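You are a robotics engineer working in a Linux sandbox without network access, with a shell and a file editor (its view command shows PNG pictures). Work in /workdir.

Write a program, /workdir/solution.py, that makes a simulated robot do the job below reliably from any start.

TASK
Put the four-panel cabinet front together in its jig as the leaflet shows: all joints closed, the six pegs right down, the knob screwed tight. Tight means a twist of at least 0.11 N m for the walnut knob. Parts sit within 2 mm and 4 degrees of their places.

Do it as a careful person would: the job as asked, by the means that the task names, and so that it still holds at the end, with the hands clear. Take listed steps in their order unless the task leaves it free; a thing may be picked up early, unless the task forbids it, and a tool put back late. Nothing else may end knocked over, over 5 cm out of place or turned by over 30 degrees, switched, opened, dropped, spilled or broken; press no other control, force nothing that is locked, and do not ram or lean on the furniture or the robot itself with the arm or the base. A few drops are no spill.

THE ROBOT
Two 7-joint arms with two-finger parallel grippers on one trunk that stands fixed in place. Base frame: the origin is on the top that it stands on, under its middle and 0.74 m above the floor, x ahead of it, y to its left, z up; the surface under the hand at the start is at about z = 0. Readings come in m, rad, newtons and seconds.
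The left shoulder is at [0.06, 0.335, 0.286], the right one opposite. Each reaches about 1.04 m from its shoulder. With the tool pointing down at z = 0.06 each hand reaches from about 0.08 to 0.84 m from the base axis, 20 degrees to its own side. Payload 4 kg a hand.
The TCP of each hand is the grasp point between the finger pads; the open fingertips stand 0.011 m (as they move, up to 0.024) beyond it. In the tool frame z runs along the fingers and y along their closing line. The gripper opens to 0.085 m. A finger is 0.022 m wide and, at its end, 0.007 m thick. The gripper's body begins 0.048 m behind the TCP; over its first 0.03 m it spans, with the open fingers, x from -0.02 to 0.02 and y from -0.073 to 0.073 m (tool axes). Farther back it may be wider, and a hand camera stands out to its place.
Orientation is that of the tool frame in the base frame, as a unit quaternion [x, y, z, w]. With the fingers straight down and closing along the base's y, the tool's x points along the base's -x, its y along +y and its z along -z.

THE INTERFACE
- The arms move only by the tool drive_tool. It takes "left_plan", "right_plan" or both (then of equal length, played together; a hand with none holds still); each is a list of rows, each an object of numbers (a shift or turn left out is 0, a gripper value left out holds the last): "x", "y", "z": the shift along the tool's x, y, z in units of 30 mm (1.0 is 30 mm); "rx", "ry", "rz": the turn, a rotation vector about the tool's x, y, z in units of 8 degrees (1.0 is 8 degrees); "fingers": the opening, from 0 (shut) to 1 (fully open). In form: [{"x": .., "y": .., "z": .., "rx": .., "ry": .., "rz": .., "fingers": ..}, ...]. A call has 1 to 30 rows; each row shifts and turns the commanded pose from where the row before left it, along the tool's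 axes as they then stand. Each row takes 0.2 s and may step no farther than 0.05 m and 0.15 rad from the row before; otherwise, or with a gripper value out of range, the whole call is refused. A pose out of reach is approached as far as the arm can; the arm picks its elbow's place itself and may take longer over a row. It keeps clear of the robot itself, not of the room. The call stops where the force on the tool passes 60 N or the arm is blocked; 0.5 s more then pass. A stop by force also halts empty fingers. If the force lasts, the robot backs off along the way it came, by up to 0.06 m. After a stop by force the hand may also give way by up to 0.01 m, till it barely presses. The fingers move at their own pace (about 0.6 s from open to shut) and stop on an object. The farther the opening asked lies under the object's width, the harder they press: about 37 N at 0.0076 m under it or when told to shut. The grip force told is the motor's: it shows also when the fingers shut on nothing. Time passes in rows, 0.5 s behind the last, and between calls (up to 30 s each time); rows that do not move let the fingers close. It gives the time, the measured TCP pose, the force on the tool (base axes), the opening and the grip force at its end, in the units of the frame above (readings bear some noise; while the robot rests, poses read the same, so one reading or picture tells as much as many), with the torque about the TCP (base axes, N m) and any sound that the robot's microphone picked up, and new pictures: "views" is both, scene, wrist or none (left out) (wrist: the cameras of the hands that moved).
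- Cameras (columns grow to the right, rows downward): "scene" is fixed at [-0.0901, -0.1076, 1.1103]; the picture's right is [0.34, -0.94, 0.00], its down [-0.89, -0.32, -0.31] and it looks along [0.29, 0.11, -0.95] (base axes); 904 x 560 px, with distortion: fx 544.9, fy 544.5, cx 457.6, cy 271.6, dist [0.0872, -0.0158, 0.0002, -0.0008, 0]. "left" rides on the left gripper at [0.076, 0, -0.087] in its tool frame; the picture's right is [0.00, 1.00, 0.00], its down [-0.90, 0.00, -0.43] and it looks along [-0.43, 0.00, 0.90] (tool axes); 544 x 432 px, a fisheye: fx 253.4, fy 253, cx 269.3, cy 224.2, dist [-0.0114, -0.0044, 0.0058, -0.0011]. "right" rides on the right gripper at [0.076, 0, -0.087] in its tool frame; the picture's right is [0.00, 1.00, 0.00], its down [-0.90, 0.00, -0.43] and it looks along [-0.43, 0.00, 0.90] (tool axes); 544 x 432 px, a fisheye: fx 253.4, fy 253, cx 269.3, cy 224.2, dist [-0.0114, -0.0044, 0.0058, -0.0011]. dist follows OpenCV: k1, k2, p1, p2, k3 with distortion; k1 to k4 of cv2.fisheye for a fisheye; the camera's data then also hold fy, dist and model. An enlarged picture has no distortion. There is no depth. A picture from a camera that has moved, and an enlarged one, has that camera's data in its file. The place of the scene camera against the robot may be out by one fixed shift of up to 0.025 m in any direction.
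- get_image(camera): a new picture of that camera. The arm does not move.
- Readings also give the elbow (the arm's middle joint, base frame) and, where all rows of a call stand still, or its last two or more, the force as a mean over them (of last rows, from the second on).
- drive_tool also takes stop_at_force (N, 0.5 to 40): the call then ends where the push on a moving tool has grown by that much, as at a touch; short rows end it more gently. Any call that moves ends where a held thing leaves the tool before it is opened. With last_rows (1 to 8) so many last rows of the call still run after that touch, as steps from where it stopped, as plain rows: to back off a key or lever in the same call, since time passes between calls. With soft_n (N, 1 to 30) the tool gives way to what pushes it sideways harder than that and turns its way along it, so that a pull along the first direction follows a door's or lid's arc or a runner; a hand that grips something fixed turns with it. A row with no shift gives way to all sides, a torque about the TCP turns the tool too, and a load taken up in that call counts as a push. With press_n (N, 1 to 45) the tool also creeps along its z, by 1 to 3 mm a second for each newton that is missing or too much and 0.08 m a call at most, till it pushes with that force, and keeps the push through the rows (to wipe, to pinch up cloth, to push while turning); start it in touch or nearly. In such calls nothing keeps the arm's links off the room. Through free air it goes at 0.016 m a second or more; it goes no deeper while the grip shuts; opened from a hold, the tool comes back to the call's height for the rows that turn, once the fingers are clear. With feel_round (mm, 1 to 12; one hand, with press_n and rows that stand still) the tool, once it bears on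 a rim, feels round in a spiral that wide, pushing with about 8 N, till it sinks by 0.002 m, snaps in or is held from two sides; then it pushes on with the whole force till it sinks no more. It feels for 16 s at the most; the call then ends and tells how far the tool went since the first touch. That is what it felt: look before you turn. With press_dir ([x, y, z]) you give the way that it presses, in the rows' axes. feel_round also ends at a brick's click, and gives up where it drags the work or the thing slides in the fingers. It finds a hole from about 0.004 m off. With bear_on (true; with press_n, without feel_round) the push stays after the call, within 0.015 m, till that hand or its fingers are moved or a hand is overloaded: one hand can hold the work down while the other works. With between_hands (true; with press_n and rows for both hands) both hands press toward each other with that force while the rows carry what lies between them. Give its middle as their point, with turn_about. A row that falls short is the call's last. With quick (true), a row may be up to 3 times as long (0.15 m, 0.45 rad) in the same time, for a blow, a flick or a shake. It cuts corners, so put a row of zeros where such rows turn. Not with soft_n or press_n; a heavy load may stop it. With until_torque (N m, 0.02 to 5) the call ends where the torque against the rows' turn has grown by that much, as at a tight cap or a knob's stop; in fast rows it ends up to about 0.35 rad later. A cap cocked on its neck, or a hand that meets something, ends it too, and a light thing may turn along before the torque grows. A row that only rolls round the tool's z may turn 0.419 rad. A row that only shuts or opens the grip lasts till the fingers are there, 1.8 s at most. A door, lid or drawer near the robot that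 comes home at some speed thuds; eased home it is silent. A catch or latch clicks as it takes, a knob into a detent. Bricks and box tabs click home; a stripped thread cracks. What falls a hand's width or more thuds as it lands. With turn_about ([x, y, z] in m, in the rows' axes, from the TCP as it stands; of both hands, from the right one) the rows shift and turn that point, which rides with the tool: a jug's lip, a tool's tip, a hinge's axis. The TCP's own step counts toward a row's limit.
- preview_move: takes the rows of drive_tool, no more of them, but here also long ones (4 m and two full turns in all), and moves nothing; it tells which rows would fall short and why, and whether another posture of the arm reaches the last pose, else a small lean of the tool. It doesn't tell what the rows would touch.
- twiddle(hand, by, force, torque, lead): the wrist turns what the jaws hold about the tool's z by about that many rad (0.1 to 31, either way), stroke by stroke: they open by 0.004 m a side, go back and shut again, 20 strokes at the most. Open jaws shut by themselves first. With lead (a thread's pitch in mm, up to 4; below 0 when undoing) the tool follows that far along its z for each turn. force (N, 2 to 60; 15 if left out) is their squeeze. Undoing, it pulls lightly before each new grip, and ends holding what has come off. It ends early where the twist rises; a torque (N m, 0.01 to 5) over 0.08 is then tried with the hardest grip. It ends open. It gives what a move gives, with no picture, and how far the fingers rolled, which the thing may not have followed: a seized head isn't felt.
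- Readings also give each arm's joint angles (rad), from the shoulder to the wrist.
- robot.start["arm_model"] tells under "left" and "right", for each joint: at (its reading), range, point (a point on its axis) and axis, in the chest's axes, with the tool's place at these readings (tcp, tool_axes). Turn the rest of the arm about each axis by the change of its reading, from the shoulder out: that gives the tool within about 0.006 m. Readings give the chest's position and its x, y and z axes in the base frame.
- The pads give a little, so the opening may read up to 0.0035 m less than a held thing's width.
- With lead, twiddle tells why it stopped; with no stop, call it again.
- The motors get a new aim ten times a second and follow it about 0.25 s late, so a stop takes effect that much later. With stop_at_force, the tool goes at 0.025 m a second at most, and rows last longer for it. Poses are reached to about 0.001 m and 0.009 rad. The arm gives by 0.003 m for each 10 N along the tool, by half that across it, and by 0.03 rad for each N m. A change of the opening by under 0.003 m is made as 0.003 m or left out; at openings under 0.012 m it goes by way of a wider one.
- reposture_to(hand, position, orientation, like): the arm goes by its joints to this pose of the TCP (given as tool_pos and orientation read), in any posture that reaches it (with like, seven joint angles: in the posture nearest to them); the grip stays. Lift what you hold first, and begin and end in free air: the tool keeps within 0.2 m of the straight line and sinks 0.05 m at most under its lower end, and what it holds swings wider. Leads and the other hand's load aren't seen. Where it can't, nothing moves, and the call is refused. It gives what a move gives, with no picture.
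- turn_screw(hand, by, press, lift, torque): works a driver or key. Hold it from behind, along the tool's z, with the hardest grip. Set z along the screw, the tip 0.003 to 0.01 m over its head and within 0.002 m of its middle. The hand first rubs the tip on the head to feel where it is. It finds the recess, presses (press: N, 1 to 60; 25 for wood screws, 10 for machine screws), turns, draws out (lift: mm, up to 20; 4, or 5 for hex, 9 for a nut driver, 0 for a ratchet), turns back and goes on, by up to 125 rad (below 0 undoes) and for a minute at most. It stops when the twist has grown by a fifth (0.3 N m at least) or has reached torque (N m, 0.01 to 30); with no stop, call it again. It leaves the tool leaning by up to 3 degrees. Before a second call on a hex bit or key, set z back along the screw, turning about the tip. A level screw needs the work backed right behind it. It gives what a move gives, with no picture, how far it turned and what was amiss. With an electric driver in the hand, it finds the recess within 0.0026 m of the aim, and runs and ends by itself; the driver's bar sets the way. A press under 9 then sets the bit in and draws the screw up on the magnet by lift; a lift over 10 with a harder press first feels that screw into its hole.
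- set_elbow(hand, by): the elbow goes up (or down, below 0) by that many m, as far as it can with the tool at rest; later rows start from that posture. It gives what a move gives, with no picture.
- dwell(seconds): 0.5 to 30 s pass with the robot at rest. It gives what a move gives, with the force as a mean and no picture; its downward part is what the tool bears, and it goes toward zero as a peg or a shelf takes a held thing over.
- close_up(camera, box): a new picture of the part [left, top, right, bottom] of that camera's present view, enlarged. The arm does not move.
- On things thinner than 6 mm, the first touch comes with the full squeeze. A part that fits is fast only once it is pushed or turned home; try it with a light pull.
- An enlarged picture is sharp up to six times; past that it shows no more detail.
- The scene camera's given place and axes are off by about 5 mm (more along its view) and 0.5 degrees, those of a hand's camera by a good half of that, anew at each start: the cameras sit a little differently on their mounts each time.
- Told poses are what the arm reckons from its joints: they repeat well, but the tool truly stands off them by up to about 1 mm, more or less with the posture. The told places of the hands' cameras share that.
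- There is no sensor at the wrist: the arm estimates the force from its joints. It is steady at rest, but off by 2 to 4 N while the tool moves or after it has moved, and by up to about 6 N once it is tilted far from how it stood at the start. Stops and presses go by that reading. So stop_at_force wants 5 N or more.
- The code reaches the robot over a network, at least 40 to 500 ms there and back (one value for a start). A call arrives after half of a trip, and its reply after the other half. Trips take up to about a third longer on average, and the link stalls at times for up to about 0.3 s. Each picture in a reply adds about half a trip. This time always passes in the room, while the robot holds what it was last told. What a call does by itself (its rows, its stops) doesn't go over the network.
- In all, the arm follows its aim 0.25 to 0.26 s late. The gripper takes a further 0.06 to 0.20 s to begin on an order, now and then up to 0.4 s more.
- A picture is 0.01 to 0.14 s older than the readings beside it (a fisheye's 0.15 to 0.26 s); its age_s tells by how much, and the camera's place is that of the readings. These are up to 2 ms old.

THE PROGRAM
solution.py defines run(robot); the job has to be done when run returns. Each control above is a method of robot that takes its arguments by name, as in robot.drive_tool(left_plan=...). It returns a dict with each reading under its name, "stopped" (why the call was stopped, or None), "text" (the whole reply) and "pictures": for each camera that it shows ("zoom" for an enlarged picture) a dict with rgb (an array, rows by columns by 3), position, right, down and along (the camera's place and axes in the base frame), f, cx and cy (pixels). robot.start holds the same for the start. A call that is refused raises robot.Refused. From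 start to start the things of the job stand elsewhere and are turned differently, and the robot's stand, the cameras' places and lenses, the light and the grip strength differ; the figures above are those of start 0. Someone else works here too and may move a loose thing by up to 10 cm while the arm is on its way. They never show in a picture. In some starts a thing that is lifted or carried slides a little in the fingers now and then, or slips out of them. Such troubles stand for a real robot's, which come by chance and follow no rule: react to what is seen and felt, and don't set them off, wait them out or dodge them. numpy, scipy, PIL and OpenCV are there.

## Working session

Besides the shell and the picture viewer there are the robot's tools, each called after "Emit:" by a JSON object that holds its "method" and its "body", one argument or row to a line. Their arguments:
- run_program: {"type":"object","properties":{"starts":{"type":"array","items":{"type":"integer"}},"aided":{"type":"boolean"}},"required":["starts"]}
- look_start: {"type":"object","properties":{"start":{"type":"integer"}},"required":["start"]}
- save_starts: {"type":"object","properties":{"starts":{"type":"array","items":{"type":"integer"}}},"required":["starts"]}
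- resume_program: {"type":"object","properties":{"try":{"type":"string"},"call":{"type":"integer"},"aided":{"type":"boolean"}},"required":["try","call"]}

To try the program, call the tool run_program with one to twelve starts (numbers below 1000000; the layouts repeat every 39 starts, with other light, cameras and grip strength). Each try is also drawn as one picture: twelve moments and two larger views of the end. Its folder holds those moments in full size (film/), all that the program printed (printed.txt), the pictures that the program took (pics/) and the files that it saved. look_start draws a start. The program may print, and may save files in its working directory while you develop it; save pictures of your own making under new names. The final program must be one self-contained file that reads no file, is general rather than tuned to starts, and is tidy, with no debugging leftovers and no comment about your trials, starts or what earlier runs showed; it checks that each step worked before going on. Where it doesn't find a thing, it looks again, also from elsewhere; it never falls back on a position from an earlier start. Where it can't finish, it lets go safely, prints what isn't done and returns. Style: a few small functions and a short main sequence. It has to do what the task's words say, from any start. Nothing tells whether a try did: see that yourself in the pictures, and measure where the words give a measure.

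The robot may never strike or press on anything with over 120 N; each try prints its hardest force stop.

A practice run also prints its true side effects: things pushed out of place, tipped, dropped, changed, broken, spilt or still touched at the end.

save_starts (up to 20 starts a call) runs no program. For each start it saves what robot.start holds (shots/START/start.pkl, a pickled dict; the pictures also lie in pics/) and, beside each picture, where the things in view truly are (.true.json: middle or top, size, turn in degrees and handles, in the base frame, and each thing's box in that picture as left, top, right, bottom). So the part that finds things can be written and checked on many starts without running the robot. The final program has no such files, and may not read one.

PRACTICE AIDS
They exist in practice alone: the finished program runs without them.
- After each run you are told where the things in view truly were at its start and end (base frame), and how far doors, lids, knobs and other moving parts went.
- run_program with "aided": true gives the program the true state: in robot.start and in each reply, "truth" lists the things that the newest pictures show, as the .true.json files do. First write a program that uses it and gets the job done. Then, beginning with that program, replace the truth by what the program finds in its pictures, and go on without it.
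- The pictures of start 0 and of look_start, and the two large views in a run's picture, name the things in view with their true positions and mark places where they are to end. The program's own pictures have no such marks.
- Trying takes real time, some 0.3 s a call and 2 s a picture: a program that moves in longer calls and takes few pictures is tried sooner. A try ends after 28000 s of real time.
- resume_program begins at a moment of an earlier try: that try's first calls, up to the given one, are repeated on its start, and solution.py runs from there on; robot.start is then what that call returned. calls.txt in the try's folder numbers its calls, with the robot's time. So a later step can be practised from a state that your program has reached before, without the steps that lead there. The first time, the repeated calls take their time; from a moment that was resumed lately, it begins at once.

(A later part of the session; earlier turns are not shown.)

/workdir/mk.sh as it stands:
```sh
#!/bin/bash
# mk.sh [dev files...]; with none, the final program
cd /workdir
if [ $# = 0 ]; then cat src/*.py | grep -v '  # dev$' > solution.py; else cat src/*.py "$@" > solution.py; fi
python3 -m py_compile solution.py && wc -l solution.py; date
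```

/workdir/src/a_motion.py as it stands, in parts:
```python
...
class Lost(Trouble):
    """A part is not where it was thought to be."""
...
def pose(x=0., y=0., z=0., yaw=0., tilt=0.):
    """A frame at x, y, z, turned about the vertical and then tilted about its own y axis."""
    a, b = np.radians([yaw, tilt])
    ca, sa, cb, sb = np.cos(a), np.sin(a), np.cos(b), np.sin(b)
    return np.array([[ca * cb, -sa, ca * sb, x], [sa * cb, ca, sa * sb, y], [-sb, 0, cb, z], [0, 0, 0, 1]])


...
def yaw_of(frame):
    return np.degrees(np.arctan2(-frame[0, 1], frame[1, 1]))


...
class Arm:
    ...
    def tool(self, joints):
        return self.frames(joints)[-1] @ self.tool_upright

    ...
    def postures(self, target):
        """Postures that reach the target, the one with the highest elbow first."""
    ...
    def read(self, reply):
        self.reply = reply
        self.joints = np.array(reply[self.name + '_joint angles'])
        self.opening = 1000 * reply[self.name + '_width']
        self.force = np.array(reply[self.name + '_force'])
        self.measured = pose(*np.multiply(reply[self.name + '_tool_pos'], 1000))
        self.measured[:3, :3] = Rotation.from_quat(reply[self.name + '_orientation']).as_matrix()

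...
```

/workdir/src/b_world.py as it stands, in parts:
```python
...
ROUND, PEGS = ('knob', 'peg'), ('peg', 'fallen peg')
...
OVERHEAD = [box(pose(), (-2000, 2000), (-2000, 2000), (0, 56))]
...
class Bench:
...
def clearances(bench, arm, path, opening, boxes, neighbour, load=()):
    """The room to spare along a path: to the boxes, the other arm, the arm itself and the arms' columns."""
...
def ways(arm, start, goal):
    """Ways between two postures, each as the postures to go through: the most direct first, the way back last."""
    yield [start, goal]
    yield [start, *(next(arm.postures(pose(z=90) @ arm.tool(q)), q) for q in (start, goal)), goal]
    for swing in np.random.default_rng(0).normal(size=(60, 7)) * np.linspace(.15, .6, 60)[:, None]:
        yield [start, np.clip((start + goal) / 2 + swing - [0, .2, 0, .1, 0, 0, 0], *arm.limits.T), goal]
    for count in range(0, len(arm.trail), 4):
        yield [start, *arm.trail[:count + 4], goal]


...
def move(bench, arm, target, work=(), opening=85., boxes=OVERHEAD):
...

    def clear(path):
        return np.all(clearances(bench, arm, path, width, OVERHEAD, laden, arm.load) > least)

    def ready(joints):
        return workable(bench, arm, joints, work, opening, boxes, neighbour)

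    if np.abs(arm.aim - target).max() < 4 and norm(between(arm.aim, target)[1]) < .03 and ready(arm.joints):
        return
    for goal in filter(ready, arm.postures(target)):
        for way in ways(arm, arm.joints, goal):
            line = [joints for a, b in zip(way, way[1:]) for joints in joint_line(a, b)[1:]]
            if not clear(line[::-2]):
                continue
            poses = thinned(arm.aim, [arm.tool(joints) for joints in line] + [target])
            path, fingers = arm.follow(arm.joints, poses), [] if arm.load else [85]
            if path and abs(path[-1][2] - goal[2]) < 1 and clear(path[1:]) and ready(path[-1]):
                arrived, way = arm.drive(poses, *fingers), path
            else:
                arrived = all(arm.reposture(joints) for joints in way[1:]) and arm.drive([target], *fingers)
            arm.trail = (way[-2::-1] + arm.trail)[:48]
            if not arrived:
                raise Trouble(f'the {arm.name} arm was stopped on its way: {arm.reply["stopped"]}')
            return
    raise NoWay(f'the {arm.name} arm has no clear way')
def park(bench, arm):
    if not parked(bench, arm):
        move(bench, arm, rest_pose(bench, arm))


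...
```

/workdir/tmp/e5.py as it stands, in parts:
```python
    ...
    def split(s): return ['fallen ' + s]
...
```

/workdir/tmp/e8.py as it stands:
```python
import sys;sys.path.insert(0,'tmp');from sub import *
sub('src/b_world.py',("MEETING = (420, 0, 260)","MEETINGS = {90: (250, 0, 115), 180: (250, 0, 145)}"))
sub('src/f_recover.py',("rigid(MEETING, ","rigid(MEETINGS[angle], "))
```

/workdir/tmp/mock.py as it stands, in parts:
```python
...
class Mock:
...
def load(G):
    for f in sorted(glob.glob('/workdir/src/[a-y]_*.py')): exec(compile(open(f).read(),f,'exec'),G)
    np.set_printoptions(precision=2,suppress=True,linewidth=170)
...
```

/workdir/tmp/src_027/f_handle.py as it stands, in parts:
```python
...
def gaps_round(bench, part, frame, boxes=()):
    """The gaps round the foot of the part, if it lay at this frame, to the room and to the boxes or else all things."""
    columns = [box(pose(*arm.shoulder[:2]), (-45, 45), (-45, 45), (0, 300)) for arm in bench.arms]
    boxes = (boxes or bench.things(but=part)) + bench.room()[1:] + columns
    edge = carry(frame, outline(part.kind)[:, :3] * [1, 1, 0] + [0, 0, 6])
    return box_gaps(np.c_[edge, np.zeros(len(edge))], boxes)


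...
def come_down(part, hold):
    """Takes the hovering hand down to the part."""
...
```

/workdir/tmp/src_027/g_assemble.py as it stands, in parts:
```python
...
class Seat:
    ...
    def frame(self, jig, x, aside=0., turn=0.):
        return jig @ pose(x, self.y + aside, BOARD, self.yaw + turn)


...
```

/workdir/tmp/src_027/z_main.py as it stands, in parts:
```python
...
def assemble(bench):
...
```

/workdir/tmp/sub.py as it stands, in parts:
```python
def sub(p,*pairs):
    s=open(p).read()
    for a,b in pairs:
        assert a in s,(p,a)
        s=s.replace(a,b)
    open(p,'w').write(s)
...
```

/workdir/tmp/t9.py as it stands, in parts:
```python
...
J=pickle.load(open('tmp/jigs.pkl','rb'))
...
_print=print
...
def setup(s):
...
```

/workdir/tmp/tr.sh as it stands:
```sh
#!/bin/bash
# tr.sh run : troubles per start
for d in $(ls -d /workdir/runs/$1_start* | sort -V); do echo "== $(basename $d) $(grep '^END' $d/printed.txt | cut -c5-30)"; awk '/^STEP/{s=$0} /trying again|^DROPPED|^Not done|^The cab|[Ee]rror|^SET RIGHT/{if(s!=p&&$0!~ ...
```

```bash
cd /workdir; python3 - <<'EOF'
import sys;sys.path.insert(0,'tmp')
from sub import *
sub('src/b_world.py',
('''    """Ways between two postures, each as the postures to go through: the most direct first, the way back last."""
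    yield [start, goal]
    yield [start, *(next(arm.postures(pose(z=90) @ arm.tool(q)), q) for q in (start, goal)), goal]
''','''    """Ways between two postures as (postures to go through, slack): the most direct first, the way it came last."""
    yield [start, goal], 0
    yield [start, *(next(arm.postures(pose(z=90) @ arm.tool(q)), q) for q in (start, goal)), goal], 0
'''),
('*arm.limits.T), goal]\n','*arm.limits.T), goal], 0\n'),
('*arm.trail[:count + 4], goal]\n','*arm.trail[:count + 4], goal], 4\n'),
('''    def clear(path):
        return np.all(clearances(bench, arm, path, width, OVERHEAD, laden, arm.load) > least)
''','''    def clear(path, slack):
        return np.all(clearances(bench, arm, path, width, OVERHEAD, laden, arm.load) > least - slack)
'''),
('for way in ways(arm','for way, slack in ways(arm'),
('clear(line[::-2])','clear(line[::-2], slack)'),
('clear(path[1:]) and','clear(path[1:], slack) and'))
EOF
export OMP_NUM_THREADS=1; (timeout 550 python3 tmp/t61.py 3 1 5 > tmp/o1.txt 2>&1 &  timeout 550 python3 tmp/t61.py 12 26 38 > tmp/o2.txt 2>&1; wait); cat tmp/o1.txt tmp/o2.txt; python3 tmp/t60.py | head -7
```

```text
   park way 62 rep 0 muntin left [ 291. -415.    0.]
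3 [313. 100.] cpu 10.1
   park way 62 rep 0 panel left [ 199. -396.    0.]
1 [313.   0.] cpu 10.9
   park way 38 rep 2 panel left [ 220. -400.    0.]
5 [313.   0.] cpu 9.1
   park way 63 rep 0 muntin left [ 210. -401.    0.]
12 [313. 100.] cpu 13.0
26 [313.   0.] cpu 9.9
   park way 62 rep 0 panel left [ 208. -388.    0.]
38 [313.   0.] cpu 9.5
left [ 288. -414.    0.] 119.99999999999999 [260.79  43.86  11.98]
left [ 0.09  0.39 -0.56  2.06  0.29  0.76  0.76] [361.33 157.13 140.26] False
right [ 0.32 -0.31  0.18  1.9   0.11  1.12 -0.13] [ 380.05 -319.39  399.39] True
left [ 1.2   1.08 -0.36  0.73  0.41  1.19 -0.42] [ 265.33 -374.74  127.47] False
right [ 0.32 -0.31  0.18  1.9   0.11  1.12 -0.13] [ 380.05 -319.39  399.39] True
[ 40.47   5.6  359.07  86.54  68.54]
goal [-0.62 -0.12  0.    1.76 -0.    1.06  0.01] True
```

```bash
cd /workdir; cat > tmp/t63.py <<'EOF'
"""planning under random moves and slips"""
import sys;sys.path.insert(0,'tmp')
exec(open('tmp/t9.py').read().split("if __name__")[0])
G={};load(G);exec(open('src/z_main.py').read(),G)
import types
persist=types.FunctionType(G['persist'].__code__,globals())
_reply=Mock.reply
Mock.reply=lambda s:dict(_reply(s),left_grasp_force=0,right_grasp_force=0)
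_take=take;B=[None];R=[None];LOG=[]
def take(part,hold):
    b=B[0];rng=R[0]
    if part.seat is None and part.kind not in PEGS and not getattr(part,'moved',0) and rng.random()<.45:
        for _ in range(30):
            a=rng.uniform(0,6.28);d=rng.uniform(30,100)
            f=pose(d*np.cos(a),d*np.sin(a))@part.frame@pose(yaw=rng.uniform(-15,15))
            if gaps_round(b,part,f).min()>3 and f[0,3]>60:
                come_down(part,hold);part.moved=1;part.true=f;LOG.append((part.kind,f[:2,3].round().tolist(),round(yaw_of(f))))
                raise Lost(part,'moved')
    _take(part,hold);part.doubts=0
NS=[0]
def find_parts(b,views,wanted,least=0):
    if len(views)<2 and R[0].random()<.15: return False
    for p in wanted:
        if getattr(p,'true',None) is not None: p.frame,p.true=p.true,None
    return True
_look_at=look_at
def look_at(b,*a):
    v=_look_at(b,*a)
    if v is None: _print('   no view',LOG[-1:],[f.name for f in traceback.extract_stack()[-4:-1]])
    return v
set_right=lambda *a:False
def print(*a,**k):
    if 'trying again' in str(a[0]) and 'moved;' not in a[0] and 'drawn clear' not in a[0]: _print('  ',*a,LOG[-1:])
for seed in map(int,sys.argv[1:]):
    s=seed%39
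    t=time.time();robot,bench=setup(s);B[0]=bench;R[0]=np.random.default_rng(seed);LOG.clear();ND.clear()
    try:
        park(bench,bench.arms[0]);park(bench,bench.arms[1])
        assemble(bench)
    except Trouble as e: _print('   FAIL',e,[f.name for f in traceback.extract_tb(e.__traceback__)],sum(p.fitted for p in bench.parts),LOG[-1:])
    _print(seed,s,J[s][:2,3].round(),'moves',len(LOG),'detours',len(ND),'cpu',round(time.time()-t,1),flush=True)
EOF
export OMP_NUM_THREADS=1; (timeout 570 python3 tmp/t63.py $(seq 0 2 77) > tmp/o1.txt 2>&1 &  timeout 570 python3 tmp/t63.py $(seq 1 2 77) > tmp/o2.txt 2>&1; wait); cat tmp/o1.txt tmp/o2.txt | cut -c1-200
```

```text
0 0 [313.  50.] moves 3 detours 0 cpu 9.1
2 2 [ 313. -100.] moves 5 detours 1 cpu 12.2
4 4 [ 313. -100.] moves 4 detours 0 cpu 9.4
6 6 [313.   0.] moves 7 detours 0 cpu 10.5
8 8 [313. 100.] moves 7 detours 1 cpu 11.9
10 10 [313.   0.] moves 7 detours 1 cpu 12.0
12 12 [313. 100.] moves 3 detours 0 cpu 11.6
14 14 [313.   0.] moves 4 detours 0 cpu 10.5
16 16 [ 313. -200.] moves 3 detours 0 cpu 9.6
18 18 [313.   0.] moves 4 detours 2 cpu 15.4
20 20 [ 313. -100.] moves 7 detours 0 cpu 9.9
22 22 [ 313. -200.] moves 7 detours 1 cpu 14.1
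24 24 [313.   0.] moves 6 detours 1 cpu 13.0
26 26 [313.   0.] moves 5 detours 0 cpu 8.4
28 28 [313.   0.] moves 5 detours 0 cpu 9.6
30 30 [313.   0.] moves 6 detours 2 cpu 14.0
32 32 [313. -50.] moves 7 detours 1 cpu 13.1
34 34 [313. -50.] moves 3 detours 0 cpu 7.9
36 36 [313.   0.] moves 8 detours 1 cpu 15.2
38 38 [313.   0.] moves 4 detours 0 cpu 8.2
40 1 [313.   0.] moves 7 detours 0 cpu 9.4
42 3 [313. 100.] moves 5 detours 0 cpu 9.1
44 5 [313.   0.] moves 9 detours 0 cpu 9.9
46 7 [313.   0.] moves 4 detours 0 cpu 9.5
48 9 [ 313. -100.] moves 6 detours 0 cpu 9.9
50 11 [313. 100.] moves 4 detours 2 cpu 14.2
52 13 [313.   0.] moves 5 detours 1 cpu 10.9
54 15 [313. -50.] moves 6 detours 0 cpu 9.0
56 17 [313. 100.] moves 4 detours 0 cpu 8.9
58 19 [313. 100.] moves 6 detours 1 cpu 10.7
1 1 [313.   0.] moves 6 detours 1 cpu 15.1
3 3 [313. 100.] moves 5 detours 0 cpu 8.6
5 5 [313.   0.] moves 8 detours 1 cpu 10.5
7 7 [313.   0.] moves 2 detours 0 cpu 8.2
9 9 [ 313. -100.] moves 3 detours 0 cpu 9.0
11 11 [313. 100.] moves 6 detours 0 cpu 8.3
13 13 [313.   0.] moves 5 detours 0 cpu 8.7
15 15 [313. -50.] moves 5 detours 0 cpu 8.1
17 17 [313. 100.] moves 7 detours 0 cpu 8.6
19 19 [313. 100.] moves 7 detours 0 cpu 9.0
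21 21 [313.   0.] moves 4 detours 0 cpu 9.6
23 23 [313.   0.] moves 4 detours 0 cpu 10.0
25 25 [313.   0.] moves 6 detours 1 cpu 11.6
27 27 [313.   0.] moves 8 detours 0 cpu 9.2
29 29 [313. 100.] moves 4 detours 0 cpu 7.6
31 31 [313. 100.] moves 9 detours 1 cpu 10.0
33 33 [313.   0.] moves 5 detours 0 cpu 8.7
35 35 [313.  50.] moves 7 detours 0 cpu 8.6
37 37 [313.   0.] moves 5 detours 0 cpu 9.1
39 0 [313.  50.] moves 4 detours 0 cpu 8.7
41 2 [ 313. -100.] moves 5 detours 0 cpu 8.6
43 4 [ 313. -100.] moves 7 detours 1 cpu 14.9
45 6 [313.   0.] moves 1 detours 0 cpu 9.3
47 8 [313. 100.] moves 3 detours 0 cpu 9.7
49 10 [313.   0.] moves 7 detours 2 cpu 14.3
51 12 [313. 100.] moves 5 detours 0 cpu 12.0
53 14 [313.   0.] moves 4 detours 0 cpu 10.3
55 16 [ 313. -200.] moves 6 detours 0 cpu 11.1
57 18 [313.   0.] moves 5 detours 2 cpu 16.4
59 20 [ 313. -100.] moves 4 detours 0 cpu 10.6
61 22 [ 313. -200.] moves 4 detours 0 cpu 10.7
63 24 [313.   0.] moves 8 detours 1 cpu 14.3
65 26 [313.   0.] moves 8 detours 0 cpu 10.3
67 28 [313.   0.] moves 8 detours 0 cpu 10.8
69 30 [313.   0.] moves 2 detours 2 cpu 15.7
71 32 [313. -50.] moves 5 detours 1 cpu 13.8
73 34 [313. -50.] moves 6 detours 1 cpu 12.6
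75 36 [313.   0.] moves 4 detours 1 cpu 16.0
77 38 [313.   0.] moves 6 detours 0 cpu 10.0
```

```bash
cd /workdir; export OMP_NUM_THREADS=1; (timeout 400 python3 -u tmp/t63.py 60 > tmp/o1.txt 2>&1 &  timeout 400 python3 -u tmp/t63.py $(seq 62 2 110) > tmp/o2.txt 2>&1; wait); cat tmp/o1.txt tmp/o2.txt | cut -c1-200
```

```text
   no hand can get at the muntin; trying again [('muntin', [103.0, -470.0], 95)]
   no hand can get at the muntin; trying again [('muntin', [103.0, -470.0], 95)]
   no hand can get at the muntin; trying again [('muntin', [103.0, -470.0], 95)]
   no hand can get at the muntin; trying again [('muntin', [103.0, -470.0], 95)]
   no hand can get at the muntin; trying again [('muntin', [103.0, -470.0], 95)]
   no hand can get at the muntin; trying again [('muntin', [103.0, -470.0], 95)]
   no hand can get at the muntin; trying again [('muntin', [103.0, -470.0], 95)]
   no hand can get at the muntin; trying again [('muntin', [103.0, -470.0], 95)]
   no hand can get at the muntin; trying again [('muntin', [103.0, -470.0], 95)]
   no hand can get at the muntin; trying again [('muntin', [103.0, -470.0], 95)]
   FAIL no hand can get at the muntin ['<module>', 'assemble', 'persist', 'install', 'plan_fetch', 'drag', 'plan_drag'] 7 [('muntin', [103.0, -470.0], 95)]
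60 21 [313.   0.] moves 4 detours 11 cpu 319.1
62 23 [313.   0.] moves 5 detours 1 cpu 11.5
64 25 [313.   0.] moves 5 detours 0 cpu 9.4
66 27 [313.   0.] moves 4 detours 0 cpu 10.8
68 29 [313. 100.] moves 2 detours 0 cpu 7.7
70 31 [313. 100.] moves 8 detours 1 cpu 12.2
72 33 [313.   0.] moves 3 detours 0 cpu 9.3
74 35 [313.  50.] moves 4 detours 0 cpu 9.1
76 37 [313.   0.] moves 4 detours 0 cpu 10.4
78 0 [313.  50.] moves 5 detours 0 cpu 9.9
80 2 [ 313. -100.] moves 5 detours 0 cpu 10.2
82 4 [ 313. -100.] moves 7 detours 1 cpu 12.6
84 6 [313.   0.] moves 3 detours 0 cpu 9.7
86 8 [313. 100.] moves 7 detours 0 cpu 10.1
88 10 [313.   0.] moves 8 detours 1 cpu 12.0
90 12 [313. 100.] moves 7 detours 0 cpu 12.6
92 14 [313.   0.] moves 6 detours 0 cpu 10.7
94 16 [ 313. -200.] moves 5 detours 0 cpu 10.7
96 18 [313.   0.] moves 2 detours 2 cpu 15.8
98 20 [ 313. -100.] moves 8 detours 0 cpu 10.7
100 22 [ 313. -200.] moves 2 detours 0 cpu 10.4
102 24 [313.   0.] moves 6 detours 2 cpu 15.6
104 26 [313.   0.] moves 5 detours 0 cpu 9.1
106 28 [313.   0.] moves 9 detours 0 cpu 11.4
108 30 [313.   0.] moves 5 detours 3 cpu 15.3
110 32 [313. -50.] moves 5 detours 1 cpu 14.0
```

```bash
cd /workdir; export OMP_NUM_THREADS=1; (timeout 550 python3 tmp/t9.py $(seq 0 2 38) > tmp/o1.txt 2>&1 &  timeout 550 python3 tmp/t9.py $(seq 1 2 38) > tmp/o2.txt 2>&1; wait); cat tmp/o1.txt tmp/o2.txt | grep -c cpu; grep -h "FAIL\|Error" tmp/o1.txt tmp/o2.txt; awk 'length>120' src/*.py | grep -v '# dev'; ./mk.sh dev_log.py
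```

```text
39
1874 solution.py
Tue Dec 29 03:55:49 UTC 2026
```

Emit:
{"method": "run_program", "body": {
  "starts": [471,510,519,532,545,558,567,573,584,590,601,614],
  "aided": true
}}

```text
start 471: the program ran to its end; ended at 1129 s after 515 calls; force stops 0; side effects: none; picture: runs/028_start471/film.png
truly, at the start (base frame, m): plain stile middle [0.296, 0.304, 0.01], turned 3.0 degrees; knob stile middle [0.28, 0.365, 0.014], turned 0.0 degrees; end rail middle [0.331, 0.449, 0.01], turned 90.0 degrees; double-grooved rail middle [0.496, 0.572, 0.01], turned 156.0 degrees; end rail middle [0.197, 0.536, 0.01], turned -166.0 degrees; muntin bar middle [0.135, -0.074, 0.01], turned -109.0 degrees; raised panel middle [0.332, -0.127, 0.01], turned -87.0 degrees; raised panel middle [0.258, -0.132, 0.01], turned -93.0 degrees; muntin bar middle [0.291, -0.415, 0.01], turned 122.0 degrees; raised panel middle [0.336, -0.269, 0.01], turned -89.0 degrees; raised panel middle [0.233, -0.303, 0.01], turned -91.0 degrees; draw peg middle [0.435, -0.155, 0.029], turned -98.0 degrees; draw peg middle [0.431, -0.19, 0.029], turned -98.0 degrees; draw peg middle [0.426, -0.224, 0.029], turned -98.0 degrees; draw peg middle [0.421, -0.259, 0.029], turned -98.0 degrees; draw peg middle [0.416, -0.294, 0.029], turned -98.0 degrees
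truly, at the end (base frame, m): plain stile middle [0.422, 0.101, 0.022], turned -90.0 degrees; knob stile middle [0.285, 0.103, 0.026], turned 90.0 degrees; end rail middle [0.354, 0.216, 0.022], turned -90.0 degrees; double-grooved rail middle [0.353, 0.102, 0.022], turned 90.0 degrees; end rail middle [0.353, -0.012, 0.022], turned 90.0 degrees; muntin bar middle [0.353, 0.159, 0.022], turned -90.0 degrees; raised panel middle [0.384, 0.045, 0.022], turned -90.0 degrees; raised panel middle [0.384, 0.159, 0.022], turned -90.0 degrees; muntin bar middle [0.353, 0.045, 0.022], turned 90.0 degrees; raised panel middle [0.321, 0.159, 0.022], turned -90.0 degrees; raised panel middle [0.321, 0.046, 0.022], turned 90.0 degrees; draw peg middle [0.417, -0.012, 0.035], turned -102.0 degrees; draw peg middle [0.416, 0.102, 0.035], turned -56.0 degrees; draw peg middle [0.417, 0.215, 0.035], turned -56.0 degrees; draw peg middle [0.291, 0.217, 0.035], turned -34.0 degrees; draw peg middle [0.29, 0.102, 0.035], turned -10.0 degrees

start 510: the program ran to its end; ended at 1224 s after 469 calls; force stops 0; side effects: none; picture: runs/028_start510/film.png
truly, at the start (base frame, m): plain stile middle [0.296, 0.304, 0.01], turned 3.0 degrees; knob stile middle [0.28, 0.365, 0.014], turned 0.0 degrees; end rail middle [0.331, 0.449, 0.01], turned 90.0 degrees; double-grooved rail middle [0.496, 0.572, 0.01], turned 156.0 degrees; end rail middle [0.197, 0.536, 0.01], turned -166.0 degrees; muntin bar middle [0.135, -0.074, 0.01], turned -109.0 degrees; raised panel middle [0.332, -0.127, 0.01], turned -87.0 degrees; raised panel middle [0.258, -0.132, 0.01], turned -93.0 degrees; muntin bar middle [0.291, -0.415, 0.01], turned 122.0 degrees; raised panel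 middle [0.336, -0.269, 0.01], turned -89.0 degrees; raised panel middle [0.233, -0.303, 0.01], turned -91.0 degrees; draw peg middle [0.435, -0.155, 0.029], turned -98.0 degrees; draw peg middle [0.431, -0.19, 0.029], turned -98.0 degrees; draw peg middle [0.426, -0.224, 0.029], turned -98.0 degrees; draw peg middle [0.421, -0.259, 0.029], turned -98.0 degrees; draw peg middle [0.416, -0.294, 0.029], turned -98.0 degrees
truly, at the end (base frame, m): plain stile middle [0.422, 0.102, 0.022], turned -90.0 degrees; knob stile middle [0.285, 0.102, 0.026], turned 90.0 degrees; end rail middle [0.354, 0.216, 0.022], turned -90.0 degrees; double-grooved rail middle [0.354, 0.102, 0.022], turned 90.0 degrees; end rail middle [0.353, -0.012, 0.022], turned 90.0 degrees; muntin bar middle [0.353, 0.159, 0.022], turned -90.0 degrees; raised panel middle [0.384, 0.045, 0.022], turned -90.0 degrees; raised panel middle [0.385, 0.159, 0.022], turned -90.0 degrees; muntin bar middle [0.353, 0.045, 0.022], turned 90.0 degrees; raised panel middle [0.322, 0.159, 0.022], turned -90.0 degrees; raised panel middle [0.321, 0.044, 0.022], turned -90.0 degrees; draw peg middle [0.417, -0.012, 0.035], turned -101.0 degrees; draw peg middle [0.417, 0.102, 0.035], turned -56.0 degrees; draw peg middle [0.416, 0.216, 0.035], turned -56.0 degrees; draw peg middle [0.291, 0.216, 0.035], turned -56.0 degrees; draw peg middle [0.291, 0.102, 0.035], turned -32.0 degrees

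start 519: the program ran to its end; ended at 1145 s after 474 calls; force stops 0; side effects: none; picture: runs/028_start519/film.png
truly, at the start (base frame, m): plain stile middle [0.416, 0.303, 0.01], turned -10.0 degrees; knob stile middle [0.341, 0.376, 0.014], turned -1.0 degrees; end rail middle [0.182, 0.479, 0.01], turned -92.0 degrees; double-grooved rail middle [0.649, 0.347, 0.01], turned 169.0 degrees; end rail middle [0.341, 0.5, 0.01], turned -154.0 degrees; muntin bar middle [0.21, -0.401, 0.01], turned -125.0 degrees; raised panel middle [0.351, -0.134, 0.01], turned -92.0 degrees; raised panel middle [0.184, -0.148, 0.01], turned -89.0 degrees; muntin bar middle [0.539, -0.354, 0.01], turned -53.0 degrees; raised panel middle [0.345, -0.253, 0.01], turned -87.0 degrees; raised panel middle [0.197, -0.271, 0.01], turned -117.0 degrees; draw peg middle [0.431, -0.091, 0.029], turned -92.0 degrees; draw peg middle [0.43, -0.126, 0.029], turned -92.0 degrees; draw peg middle [0.428, -0.161, 0.029], turned -92.0 degrees; draw peg middle [0.427, -0.196, 0.029], turned -92.0 degrees; draw peg middle [0.425, -0.231, 0.029], turned -92.0 degrees
truly, at the end (base frame, m): plain stile middle [0.422, 0.102, 0.022], turned -90.0 degrees; knob stile middle [0.285, 0.101, 0.026], turned 90.0 degrees; end rail middle [0.353, -0.012, 0.022], turned 90.0 degrees; double-grooved rail middle [0.354, 0.102, 0.022], turned 90.0 degrees; end rail middle [0.354, 0.215, 0.022], turned -90.0 degrees; muntin bar middle [0.353, 0.045, 0.022], turned -90.0 degrees; raised panel middle [0.384, 0.045, 0.022], turned -90.0 degrees; raised panel middle [0.384, 0.159, 0.022], turned -90.0 degrees; muntin bar middle [0.353, 0.158, 0.022], turned 90.0 degrees; raised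 panel middle [0.321, 0.158, 0.022], turned -90.0 degrees; raised panel middle [0.321, 0.044, 0.022], turned -90.0 degrees; draw peg middle [0.417, -0.012, 0.035], turned -57.0 degrees; draw peg middle [0.416, 0.102, 0.035], turned -56.0 degrees; draw peg middle [0.417, 0.216, 0.035], turned -56.0 degrees; draw peg middle [0.291, 0.215, 0.035], turned -56.0 degrees; draw peg middle [0.291, 0.101, 0.035], turned -55.0 degrees

start 532: the program ran to its end; ended at 1024 s after 455 calls; force stops 0; side effects: none; picture: runs/028_start532/film.png
truly, at the start (base frame, m): plain stile middle [0.373, 0.212, 0.01], turned 0.0 degrees; knob stile middle [0.373, 0.277, 0.014], turned 0.0 degrees; end rail middle [0.179, 0.247, 0.01], turned -7.0 degrees; double-grooved rail middle [0.589, 0.384, 0.01], turned 56.0 degrees; end rail middle [0.368, 0.424, 0.01], turned 21.0 degrees; muntin bar middle [0.405, -0.326, 0.01], turned 89.0 degrees; raised panel middle [0.339, -0.222, 0.01], turned -93.0 degrees; raised panel middle [0.152, -0.184, 0.01], turned -109.0 degrees; muntin bar middle [0.552, -0.263, 0.01], turned 74.0 degrees; raised panel middle [0.345, -0.363, 0.01], turned -92.0 degrees; raised panel middle [0.249, -0.368, 0.01], turned -87.0 degrees; draw peg middle [0.474, -0.189, 0.029], turned -90.0 degrees; draw peg middle [0.474, -0.224, 0.029], turned -90.0 degrees; draw peg middle [0.474, -0.259, 0.029], turned -90.0 degrees; draw peg middle [0.473, -0.294, 0.029], turned -90.0 degrees; draw peg middle [0.473, -0.329, 0.029], turned -90.0 degrees
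truly, at the end (base frame, m): plain stile middle [0.422, 0.002, 0.022], turned -90.0 degrees; knob stile middle [0.285, 0.002, 0.026], turned 90.0 degrees; end rail middle [0.353, -0.112, 0.022], turned 90.0 degrees; double-grooved rail middle [0.354, 0.002, 0.022], turned 90.0 degrees; end rail middle [0.354, 0.116, 0.022], turned -90.0 degrees; muntin bar middle [0.353, 0.059, 0.022], turned 90.0 degrees; raised panel middle [0.384, 0.059, 0.022], turned -90.0 degrees; raised panel middle [0.321, 0.059, 0.022], turned -90.0 degrees; muntin bar middle [0.353, -0.054, 0.022], turned 90.0 degrees; raised panel middle [0.384, -0.054, 0.022], turned 90.0 degrees; raised panel middle [0.321, -0.054, 0.022], turned -90.0 degrees; draw peg middle [0.416, -0.112, 0.035], turned -102.0 degrees; draw peg middle [0.416, 0.002, 0.035], turned -56.0 degrees; draw peg middle [0.416, 0.116, 0.035], turned -34.0 degrees; draw peg middle [0.291, 0.116, 0.035], turned -34.0 degrees; draw peg middle [0.291, 0.002, 0.035], turned -33.0 degrees

start 545: the program ran to its end; ended at 1054 s after 458 calls; force stops 0; side effects: none; picture: runs/028_start545/film.png
truly, at the start (base frame, m): plain stile middle [0.284, 0.209, 0.01], turned -5.0 degrees; knob stile middle [0.373, 0.277, 0.014], turned 0.0 degrees; end rail middle [0.479, 0.426, 0.01], turned -103.0 degrees; double-grooved rail middle [0.432, 0.357, 0.01], turned 90.0 degrees; end rail middle [0.264, 0.39, 0.01], turned -21.0 degrees; muntin bar middle [0.096, -0.149, 0.01], turned 113.0 degrees; raised panel middle [0.332, -0.233, 0.01], turned -90.0 degrees; raised panel middle [0.229, -0.251, 0.01], turned -90.0 degrees; muntin bar middle [0.483, -0.411, 0.01], turned -108.0 degrees; raised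 panel middle [0.33, -0.368, 0.01], turned -90.0 degrees; raised panel middle [0.208, -0.388, 0.01], turned -113.0 degrees; draw peg middle [0.42, -0.198, 0.029], turned -94.0 degrees; draw peg middle [0.418, -0.233, 0.029], turned -94.0 degrees; draw peg middle [0.415, -0.268, 0.029], turned -94.0 degrees; draw peg middle [0.413, -0.303, 0.029], turned -94.0 degrees; draw peg middle [0.411, -0.338, 0.029], turned -94.0 degrees
truly, at the end (base frame, m): plain stile middle [0.422, 0.002, 0.022], turned -90.0 degrees; knob stile middle [0.285, 0.001, 0.026], turned 90.0 degrees; end rail middle [0.354, 0.116, 0.022], turned -90.0 degrees; double-grooved rail middle [0.353, 0.002, 0.022], turned 90.0 degrees; end rail middle [0.353, -0.112, 0.022], turned 90.0 degrees; muntin bar middle [0.353, -0.055, 0.022], turned 90.0 degrees; raised panel middle [0.384, 0.059, 0.022], turned -90.0 degrees; raised panel middle [0.321, 0.058, 0.022], turned -90.0 degrees; muntin bar middle [0.353, 0.059, 0.022], turned -90.0 degrees; raised panel middle [0.384, -0.055, 0.022], turned 90.0 degrees; raised panel middle [0.321, -0.055, 0.022], turned -90.0 degrees; draw peg middle [0.417, -0.112, 0.035], turned -82.0 degrees; draw peg middle [0.416, 0.002, 0.035], turned -92.0 degrees; draw peg middle [0.416, 0.116, 0.035], turned -34.0 degrees; draw peg middle [0.291, 0.115, 0.035], turned -34.0 degrees; draw peg middle [0.291, 0.001, 0.035], turned -33.0 degrees

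start 558: the program ran to its end; ended at 1023 s after 471 calls; force stops 0; side effects: none; picture: runs/028_start558/film.png
truly, at the start (base frame, m): plain stile middle [0.416, 0.304, 0.01], turned -10.0 degrees; knob stile middle [0.341, 0.376, 0.014], turned -1.0 degrees; end rail middle [0.182, 0.479, 0.01], turned -92.0 degrees; double-grooved rail middle [0.649, 0.348, 0.01], turned 169.0 degrees; end rail middle [0.341, 0.5, 0.01], turned -154.0 degrees; muntin bar middle [0.21, -0.401, 0.01], turned -125.0 degrees; raised panel middle [0.351, -0.134, 0.01], turned -92.0 degrees; raised panel middle [0.184, -0.148, 0.01], turned -89.0 degrees; muntin bar middle [0.539, -0.354, 0.01], turned -53.0 degrees; raised panel middle [0.345, -0.253, 0.01], turned -86.0 degrees; raised panel middle [0.197, -0.271, 0.01], turned -117.0 degrees; draw peg middle [0.431, -0.091, 0.029], turned -92.0 degrees; draw peg middle [0.43, -0.126, 0.029], turned -92.0 degrees; draw peg middle [0.428, -0.161, 0.029], turned -92.0 degrees; draw peg middle [0.427, -0.196, 0.029], turned -92.0 degrees; draw peg middle [0.426, -0.231, 0.029], turned -92.0 degrees
truly, at the end (base frame, m): plain stile middle [0.422, 0.102, 0.022], turned -90.0 degrees; knob stile middle [0.285, 0.102, 0.026], turned 90.0 degrees; end rail middle [0.353, -0.012, 0.022], turned 90.0 degrees; double-grooved rail middle [0.353, 0.102, 0.022], turned 90.0 degrees; end rail middle [0.354, 0.216, 0.022], turned -90.0 degrees; muntin bar middle [0.353, 0.045, 0.022], turned -90.0 degrees; raised panel middle [0.384, 0.045, 0.022], turned -90.0 degrees; raised panel middle [0.384, 0.159, 0.022], turned -90.0 degrees; muntin bar middle [0.353, 0.159, 0.022], turned 90.0 degrees; raised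 panel middle [0.321, 0.159, 0.022], turned -90.0 degrees; raised panel middle [0.321, 0.045, 0.022], turned -90.0 degrees; draw peg middle [0.417, -0.012, 0.035], turned -56.0 degrees; draw peg middle [0.416, 0.102, 0.035], turned -56.0 degrees; draw peg middle [0.416, 0.216, 0.035], turned -56.0 degrees; draw peg middle [0.291, 0.216, 0.035], turned -56.0 degrees; draw peg middle [0.29, 0.102, 0.035], turned -54.0 degrees

start 567: the program ran to its end; ended at 1096 s after 485 calls; force stops 0; side effects: none; picture: runs/028_start567/film.png
truly, at the start (base frame, m): plain stile middle [0.314, 0.262, 0.01], turned 2.0 degrees; knob stile middle [0.512, 0.407, 0.014], turned 6.0 degrees; end rail middle [0.252, 0.366, 0.01], turned 102.0 degrees; double-grooved rail middle [0.632, 0.296, 0.01], turned 64.0 degrees; end rail middle [0.27, 0.489, 0.01], turned 93.0 degrees; muntin bar middle [0.403, -0.242, 0.01], turned -97.0 degrees; raised panel middle [0.342, -0.235, 0.01], turned -90.0 degrees; raised panel middle [0.126, -0.181, 0.01], turned -86.0 degrees; muntin bar middle [0.199, -0.442, 0.01], turned 83.0 degrees; raised panel middle [0.378, -0.352, 0.01], turned -88.0 degrees; raised panel middle [0.289, -0.419, 0.01], turned -107.0 degrees; draw peg middle [0.482, -0.212, 0.029], turned -96.0 degrees; draw peg middle [0.479, -0.247, 0.029], turned -96.0 degrees; draw peg middle [0.475, -0.281, 0.029], turned -96.0 degrees; draw peg middle [0.472, -0.316, 0.029], turned -96.0 degrees; draw peg middle [0.468, -0.351, 0.029], turned -96.0 degrees
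truly, at the end (base frame, m): plain stile middle [0.422, 0.002, 0.022], turned -90.0 degrees; knob stile middle [0.285, 0.002, 0.026], turned 90.0 degrees; end rail middle [0.353, -0.112, 0.022], turned 90.0 degrees; double-grooved rail middle [0.353, 0.002, 0.022], turned 90.0 degrees; end rail middle [0.353, 0.116, 0.022], turned -90.0 degrees; muntin bar middle [0.353, 0.059, 0.022], turned -90.0 degrees; raised panel middle [0.384, 0.059, 0.022], turned -90.0 degrees; raised panel middle [0.321, 0.059, 0.022], turned -90.0 degrees; muntin bar middle [0.353, -0.055, 0.022], turned -90.0 degrees; raised panel middle [0.384, -0.055, 0.022], turned 90.0 degrees; raised panel middle [0.321, -0.054, 0.022], turned -90.0 degrees; draw peg middle [0.416, -0.112, 0.035], turned -80.0 degrees; draw peg middle [0.416, 0.002, 0.035], turned -100.0 degrees; draw peg middle [0.416, 0.115, 0.035], turned -34.0 degrees; draw peg middle [0.29, 0.116, 0.035], turned -34.0 degrees; draw peg middle [0.291, 0.003, 0.035], turned -11.0 degrees

start 573: the program ran to its end; ended at 1125 s after 457 calls; force stops 0; side effects: none; picture: runs/028_start573/film.png
truly, at the start (base frame, m): plain stile middle [0.365, 0.203, 0.01], turned -3.0 degrees; knob stile middle [0.525, 0.289, 0.014], turned 176.0 degrees; end rail middle [0.117, 0.235, 0.01], turned 77.0 degrees; double-grooved rail middle [0.376, 0.349, 0.01], turned 89.0 degrees; end rail middle [0.421, 0.446, 0.01], turned 122.0 degrees; muntin bar middle [0.454, -0.48, 0.01], turned 103.0 degrees; raised panel middle [0.343, -0.232, 0.01], turned -98.0 degrees; raised panel middle [0.24, -0.23, 0.01], turned -89.0 degrees; muntin bar middle [0.593, -0.363, 0.01], turned 95.0 degrees; raised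 panel middle [0.329, -0.359, 0.01], turned -81.0 degrees; raised panel middle [0.213, -0.39, 0.01], turned -127.0 degrees; draw peg middle [0.438, -0.202, 0.029], turned -94.0 degrees; draw peg middle [0.435, -0.237, 0.029], turned -94.0 degrees; draw peg middle [0.433, -0.272, 0.029], turned -94.0 degrees; draw peg middle [0.43, -0.307, 0.029], turned -94.0 degrees; draw peg middle [0.428, -0.342, 0.029], turned -94.0 degrees
truly, at the end (base frame, m): plain stile middle [0.422, 0.002, 0.022], turned -90.0 degrees; knob stile middle [0.285, 0.002, 0.026], turned 90.0 degrees; end rail middle [0.353, -0.112, 0.022], turned 90.0 degrees; double-grooved rail middle [0.353, 0.002, 0.022], turned 90.0 degrees; end rail middle [0.354, 0.116, 0.022], turned -90.0 degrees; muntin bar middle [0.353, 0.059, 0.022], turned -90.0 degrees; raised panel middle [0.384, 0.059, 0.022], turned -90.0 degrees; raised panel middle [0.321, 0.059, 0.022], turned -90.0 degrees; muntin bar middle [0.353, -0.055, 0.022], turned -90.0 degrees; raised panel middle [0.384, -0.055, 0.022], turned 90.0 degrees; raised panel middle [0.321, -0.054, 0.022], turned -90.0 degrees; draw peg middle [0.417, -0.112, 0.035], turned -79.0 degrees; draw peg middle [0.416, 0.002, 0.035], turned -97.0 degrees; draw peg middle [0.416, 0.116, 0.035], turned -34.0 degrees; draw peg middle [0.291, 0.116, 0.035], turned -34.0 degrees; draw peg middle [0.291, 0.002, 0.035], turned -32.0 degrees

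start 584: the program ran to its end; ended at 1275 s after 647 calls; force stops 0; side effects: none; picture: runs/028_start584/film.png
truly, at the start (base frame, m): plain stile middle [0.283, 0.209, 0.01], turned -5.0 degrees; knob stile middle [0.373, 0.277, 0.014], turned 0.0 degrees; end rail middle [0.479, 0.426, 0.01], turned -103.0 degrees; double-grooved rail middle [0.432, 0.357, 0.01], turned 90.0 degrees; end rail middle [0.263, 0.39, 0.01], turned -21.0 degrees; muntin bar middle [0.096, -0.149, 0.01], turned 113.0 degrees; raised panel middle [0.332, -0.233, 0.01], turned -90.0 degrees; raised panel middle [0.229, -0.251, 0.01], turned -90.0 degrees; muntin bar middle [0.484, -0.411, 0.01], turned -108.0 degrees; raised panel middle [0.331, -0.368, 0.01], turned -90.0 degrees; raised panel middle [0.208, -0.388, 0.01], turned -113.0 degrees; draw peg middle [0.42, -0.198, 0.029], turned -94.0 degrees; draw peg middle [0.418, -0.233, 0.029], turned -94.0 degrees; draw peg middle [0.415, -0.268, 0.029], turned -94.0 degrees; draw peg middle [0.413, -0.303, 0.029], turned -94.0 degrees; draw peg middle [0.411, -0.338, 0.029], turned -94.0 degrees
truly, at the end (base frame, m): plain stile middle [0.422, 0.002, 0.022], turned -90.0 degrees; knob stile middle [0.285, 0.002, 0.026], turned 90.0 degrees; end rail middle [0.353, 0.116, 0.022], turned -90.0 degrees; double-grooved rail middle [0.353, 0.002, 0.022], turned 90.0 degrees; end rail middle [0.353, -0.112, 0.022], turned 90.0 degrees; muntin bar middle [0.353, -0.055, 0.022], turned 90.0 degrees; raised panel middle [0.385, 0.059, 0.022], turned -90.0 degrees; raised panel middle [0.322, 0.059, 0.022], turned -90.0 degrees; muntin bar middle [0.353, 0.059, 0.022], turned -90.0 degrees; raised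 panel middle [0.386, -0.054, 0.022], turned 90.0 degrees; raised panel middle [0.321, -0.055, 0.022], turned -90.0 degrees; draw peg middle [0.417, -0.112, 0.035], turned -90.0 degrees; draw peg middle [0.417, 0.002, 0.035], turned -90.0 degrees; draw peg middle [0.417, 0.116, 0.035], turned -29.0 degrees; draw peg middle [0.29, 0.116, 0.035], turned -26.0 degrees; draw peg middle [0.378, -0.089, 0.033], turned -88.0 degrees

start 590: the program ran to its end; ended at 1096 s after 478 calls; force stops 0; side effects: none; picture: runs/028_start590/film.png
truly, at the start (base frame, m): plain stile middle [0.34, 0.223, 0.01], turned -1.0 degrees; knob stile middle [0.391, 0.281, 0.014], turned -2.0 degrees; end rail middle [0.305, 0.363, 0.01], turned -88.0 degrees; double-grooved rail middle [0.408, 0.445, 0.01], turned -89.0 degrees; end rail middle [0.163, 0.408, 0.01], turned 170.0 degrees; muntin bar middle [0.583, -0.471, 0.01], turned -163.0 degrees; raised panel middle [0.346, -0.252, 0.01], turned -83.0 degrees; raised panel middle [0.146, -0.143, 0.01], turned -67.0 degrees; muntin bar middle [0.459, -0.467, 0.01], turned -148.0 degrees; raised panel middle [0.327, -0.366, 0.01], turned -89.0 degrees; raised panel middle [0.22, -0.4, 0.01], turned -127.0 degrees; draw peg middle [0.467, -0.204, 0.029], turned -96.0 degrees; draw peg middle [0.463, -0.239, 0.029], turned -96.0 degrees; draw peg middle [0.459, -0.273, 0.029], turned -96.0 degrees; draw peg middle [0.456, -0.308, 0.029], turned -96.0 degrees; draw peg middle [0.452, -0.343, 0.029], turned -96.0 degrees
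truly, at the end (base frame, m): plain stile middle [0.422, 0.001, 0.022], turned -90.0 degrees; knob stile middle [0.285, 0.002, 0.026], turned 90.0 degrees; end rail middle [0.354, 0.116, 0.022], turned -90.0 degrees; double-grooved rail middle [0.353, 0.002, 0.022], turned -90.0 degrees; end rail middle [0.353, -0.112, 0.022], turned 90.0 degrees; muntin bar middle [0.353, -0.055, 0.022], turned -90.0 degrees; raised panel middle [0.384, -0.055, 0.022], turned -90.0 degrees; raised panel middle [0.321, 0.059, 0.022], turned -90.0 degrees; muntin bar middle [0.353, 0.059, 0.022], turned -90.0 degrees; raised panel middle [0.384, 0.059, 0.022], turned 90.0 degrees; raised panel middle [0.321, -0.055, 0.022], turned -90.0 degrees; draw peg middle [0.417, -0.112, 0.035], turned -106.0 degrees; draw peg middle [0.417, 0.001, 0.035], turned -95.0 degrees; draw peg middle [0.416, 0.115, 0.035], turned -34.0 degrees; draw peg middle [0.291, 0.116, 0.035], turned -34.0 degrees; draw peg middle [0.291, 0.002, 0.035], turned -33.0 degrees

start 601: the program ran to its end; ended at 1268 s after 514 calls; force stops 0; side effects: none; picture: runs/028_start601/film.png
truly, at the start (base frame, m): plain stile middle [0.374, 0.014, 0.01], turned -2.0 degrees; knob stile middle [0.372, 0.189, 0.014], turned -103.0 degrees; end rail middle [0.129, -0.061, 0.01], turned 126.0 degrees; double-grooved rail middle [0.607, 0.172, 0.01], turned 129.0 degrees; end rail middle [0.167, 0.2, 0.01], turned 103.0 degrees; muntin bar middle [0.219, -0.649, 0.01], turned -10.0 degrees; raised panel middle [0.331, -0.444, 0.01], turned -80.0 degrees; raised panel middle [0.173, -0.42, 0.01], turned -120.0 degrees; muntin bar middle [0.575, -0.489, 0.01], turned 55.0 degrees;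 raised panel middle [0.337, -0.563, 0.01], turned -90.0 degrees; raised panel middle [0.232, -0.549, 0.01], turned -90.0 degrees; draw peg middle [0.451, -0.443, 0.029], turned -103.0 degrees; draw peg middle [0.444, -0.477, 0.029], turned -103.0 degrees; draw peg middle [0.436, -0.511, 0.029], turned -103.0 degrees; draw peg middle [0.429, -0.546, 0.029], turned -103.0 degrees; draw peg middle [0.421, -0.58, 0.029], turned -103.0 degrees
truly, at the end (base frame, m): plain stile middle [0.422, -0.198, 0.022], turned -90.0 degrees; knob stile middle [0.284, -0.199, 0.026], turned 90.0 degrees; end rail middle [0.353, -0.085, 0.022], turned -89.0 degrees; double-grooved rail middle [0.353, -0.199, 0.022], turned 91.0 degrees; end rail middle [0.353, -0.312, 0.022], turned 90.0 degrees; muntin bar middle [0.352, -0.142, 0.022], turned 90.0 degrees; raised panel middle [0.321, -0.142, 0.022], turned 90.0 degrees; raised panel middle [0.321, -0.255, 0.022], turned 91.0 degrees; muntin bar middle [0.353, -0.255, 0.022], turned -89.0 degrees; raised panel middle [0.385, -0.255, 0.022], turned -89.0 degrees; raised panel middle [0.384, -0.141, 0.022], turned 90.0 degrees; draw peg middle [0.416, -0.312, 0.035], turned -104.0 degrees; draw peg middle [0.416, -0.198, 0.035], turned -59.0 degrees; draw peg middle [0.416, -0.084, 0.035], turned -79.0 degrees; draw peg middle [0.29, -0.085, 0.035], turned 11.0 degrees; draw peg middle [0.29, -0.199, 0.035], turned -33.0 degrees

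start 614: the program ran to its end; ended at 1047 s after 469 calls; force stops 0; side effects: none; picture: runs/028_start614/film.png
truly, at the start (base frame, m): plain stile middle [0.317, 0.296, 0.01], turned 2.0 degrees; knob stile middle [0.354, 0.371, 0.014], turned 4.0 degrees; end rail middle [0.37, 0.587, 0.01], turned -90.0 degrees; double-grooved rail middle [0.519, 0.496, 0.01], turned -167.0 degrees; end rail middle [0.261, 0.49, 0.01], turned 90.0 degrees; muntin bar middle [0.462, -0.381, 0.01], turned -38.0 degrees; raised panel middle [0.396, -0.143, 0.01], turned -106.0 degrees; raised panel middle [0.177, -0.124, 0.01], turned -83.0 degrees; muntin bar middle [0.156, -0.239, 0.01], turned 58.0 degrees; raised panel middle [0.289, -0.148, 0.01], turned -108.0 degrees; raised panel middle [0.262, -0.283, 0.01], turned -92.0 degrees; draw peg middle [0.506, -0.103, 0.029], turned -74.0 degrees; draw peg middle [0.515, -0.136, 0.029], turned -74.0 degrees; draw peg middle [0.525, -0.17, 0.029], turned -74.0 degrees; draw peg middle [0.535, -0.203, 0.029], turned -74.0 degrees; draw peg middle [0.544, -0.237, 0.029], turned -74.0 degrees
truly, at the end (base frame, m): plain stile middle [0.422, 0.102, 0.022], turned -90.0 degrees; knob stile middle [0.285, 0.103, 0.026], turned 90.0 degrees; end rail middle [0.353, 0.216, 0.022], turned -90.0 degrees; double-grooved rail middle [0.353, 0.102, 0.022], turned 90.0 degrees; end rail middle [0.353, -0.012, 0.022], turned 90.0 degrees; muntin bar middle [0.353, 0.159, 0.022], turned 90.0 degrees; raised panel middle [0.321, 0.16, 0.022], turned -90.0 degrees; raised panel middle [0.384, 0.159, 0.022], turned -90.0 degrees; muntin bar middle [0.353, 0.045, 0.022], turned -90.0 degrees; raised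 panel middle [0.385, 0.045, 0.022], turned -90.0 degrees; raised panel middle [0.321, 0.046, 0.022], turned 90.0 degrees; draw peg middle [0.417, -0.012, 0.035], turned -56.0 degrees; draw peg middle [0.417, 0.102, 0.035], turned -56.0 degrees; draw peg middle [0.417, 0.216, 0.035], turned -56.0 degrees; draw peg middle [0.29, 0.217, 0.035], turned -34.0 degrees; draw peg middle [0.291, 0.103, 0.035], turned -11.0 degrees
```

```bash
cd /workdir; tmp/tr.sh 028 | cut -c1-170
```

```text
== 028_start471 clock 1128.9 calls 515 cpu
 [install call 101 clock 191.7 middle rail 0]
    the middle rail slipped out of the fingers
 [install call 171 clock 316.4 panel 57]
    the panel slipped out of the fingers
 [install call 283 clock 514.2 panel 57]
    the panel is not where it was thought to be
 [install call 314 clock 571.8 panel -57]
    the panel was not between the fingers
    The cabinet front is together.
== 028_start510 clock 1223.5 calls 469 cpu
 [install call 172 clock 401.5 panel -57]
    the panel slipped out of the fingers
    The cabinet front is together.
== 028_start519 clock 1144.4 calls 474 cpu
    The cabinet front is together.
== 028_start532 clock 1024.3 calls 455 cpu
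    The cabinet front is together.
== 028_start545 clock 1053.9 calls 458 cpu
    The cabinet front is together.
== 028_start558 clock 1023.0 calls 471 cpu
    The cabinet front is together.
== 028_start567 clock 1095.7 calls 485 cpu
 [install call 106 clock 192.0 end rail 114]
    the end rail slipped out of the fingers
    The cabinet front is together.
== 028_start573 clock 1124.8 calls 457 cpu
    The cabinet front is together.
== 028_start584 clock 1274.9 calls 647 cpu
 [drive_peg call 395 clock 742.9]
    the peg slipped out of the fingers
    a peg did not go right down
    the fallen peg is not where it was thought to be
    a peg did not go right down
    the fallen peg is not where it was thought to be
    a peg did not go right down
    the fallen peg is not where it was thought to be
    a peg did not go right down
    the fallen peg is not where it was thought to be
    a peg did not go right down
    the fallen peg is not where it was thought to be
    Not done, because a peg did not go right down. Not fitted: knob, fallen peg, peg.
== 028_start590 clock 1095.8 calls 478 cpu
 [install call 245 clock 481.0 panel 57]
    the panel slipped out of the fingers
 [install call 281 clock 546.1 panel -57]
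    the panel slipped out of the fingers
    The cabinet front is together.
== 028_start601 clock 1267.8 calls 514 cpu
 [install call 281 clock 610.6 panel -57]
    the panel slipped out of the fingers
    the panel or something else was in the way of the fingers
    SET RIGHT panel
    The cabinet front is together.
== 028_start614 clock 1047.0 calls 469 cpu
 [screw_knob call 423 clock 795.7]
    the right arm refused an order: the controller broke the call off; the robot may have moved
    The cabinet front is together.
```

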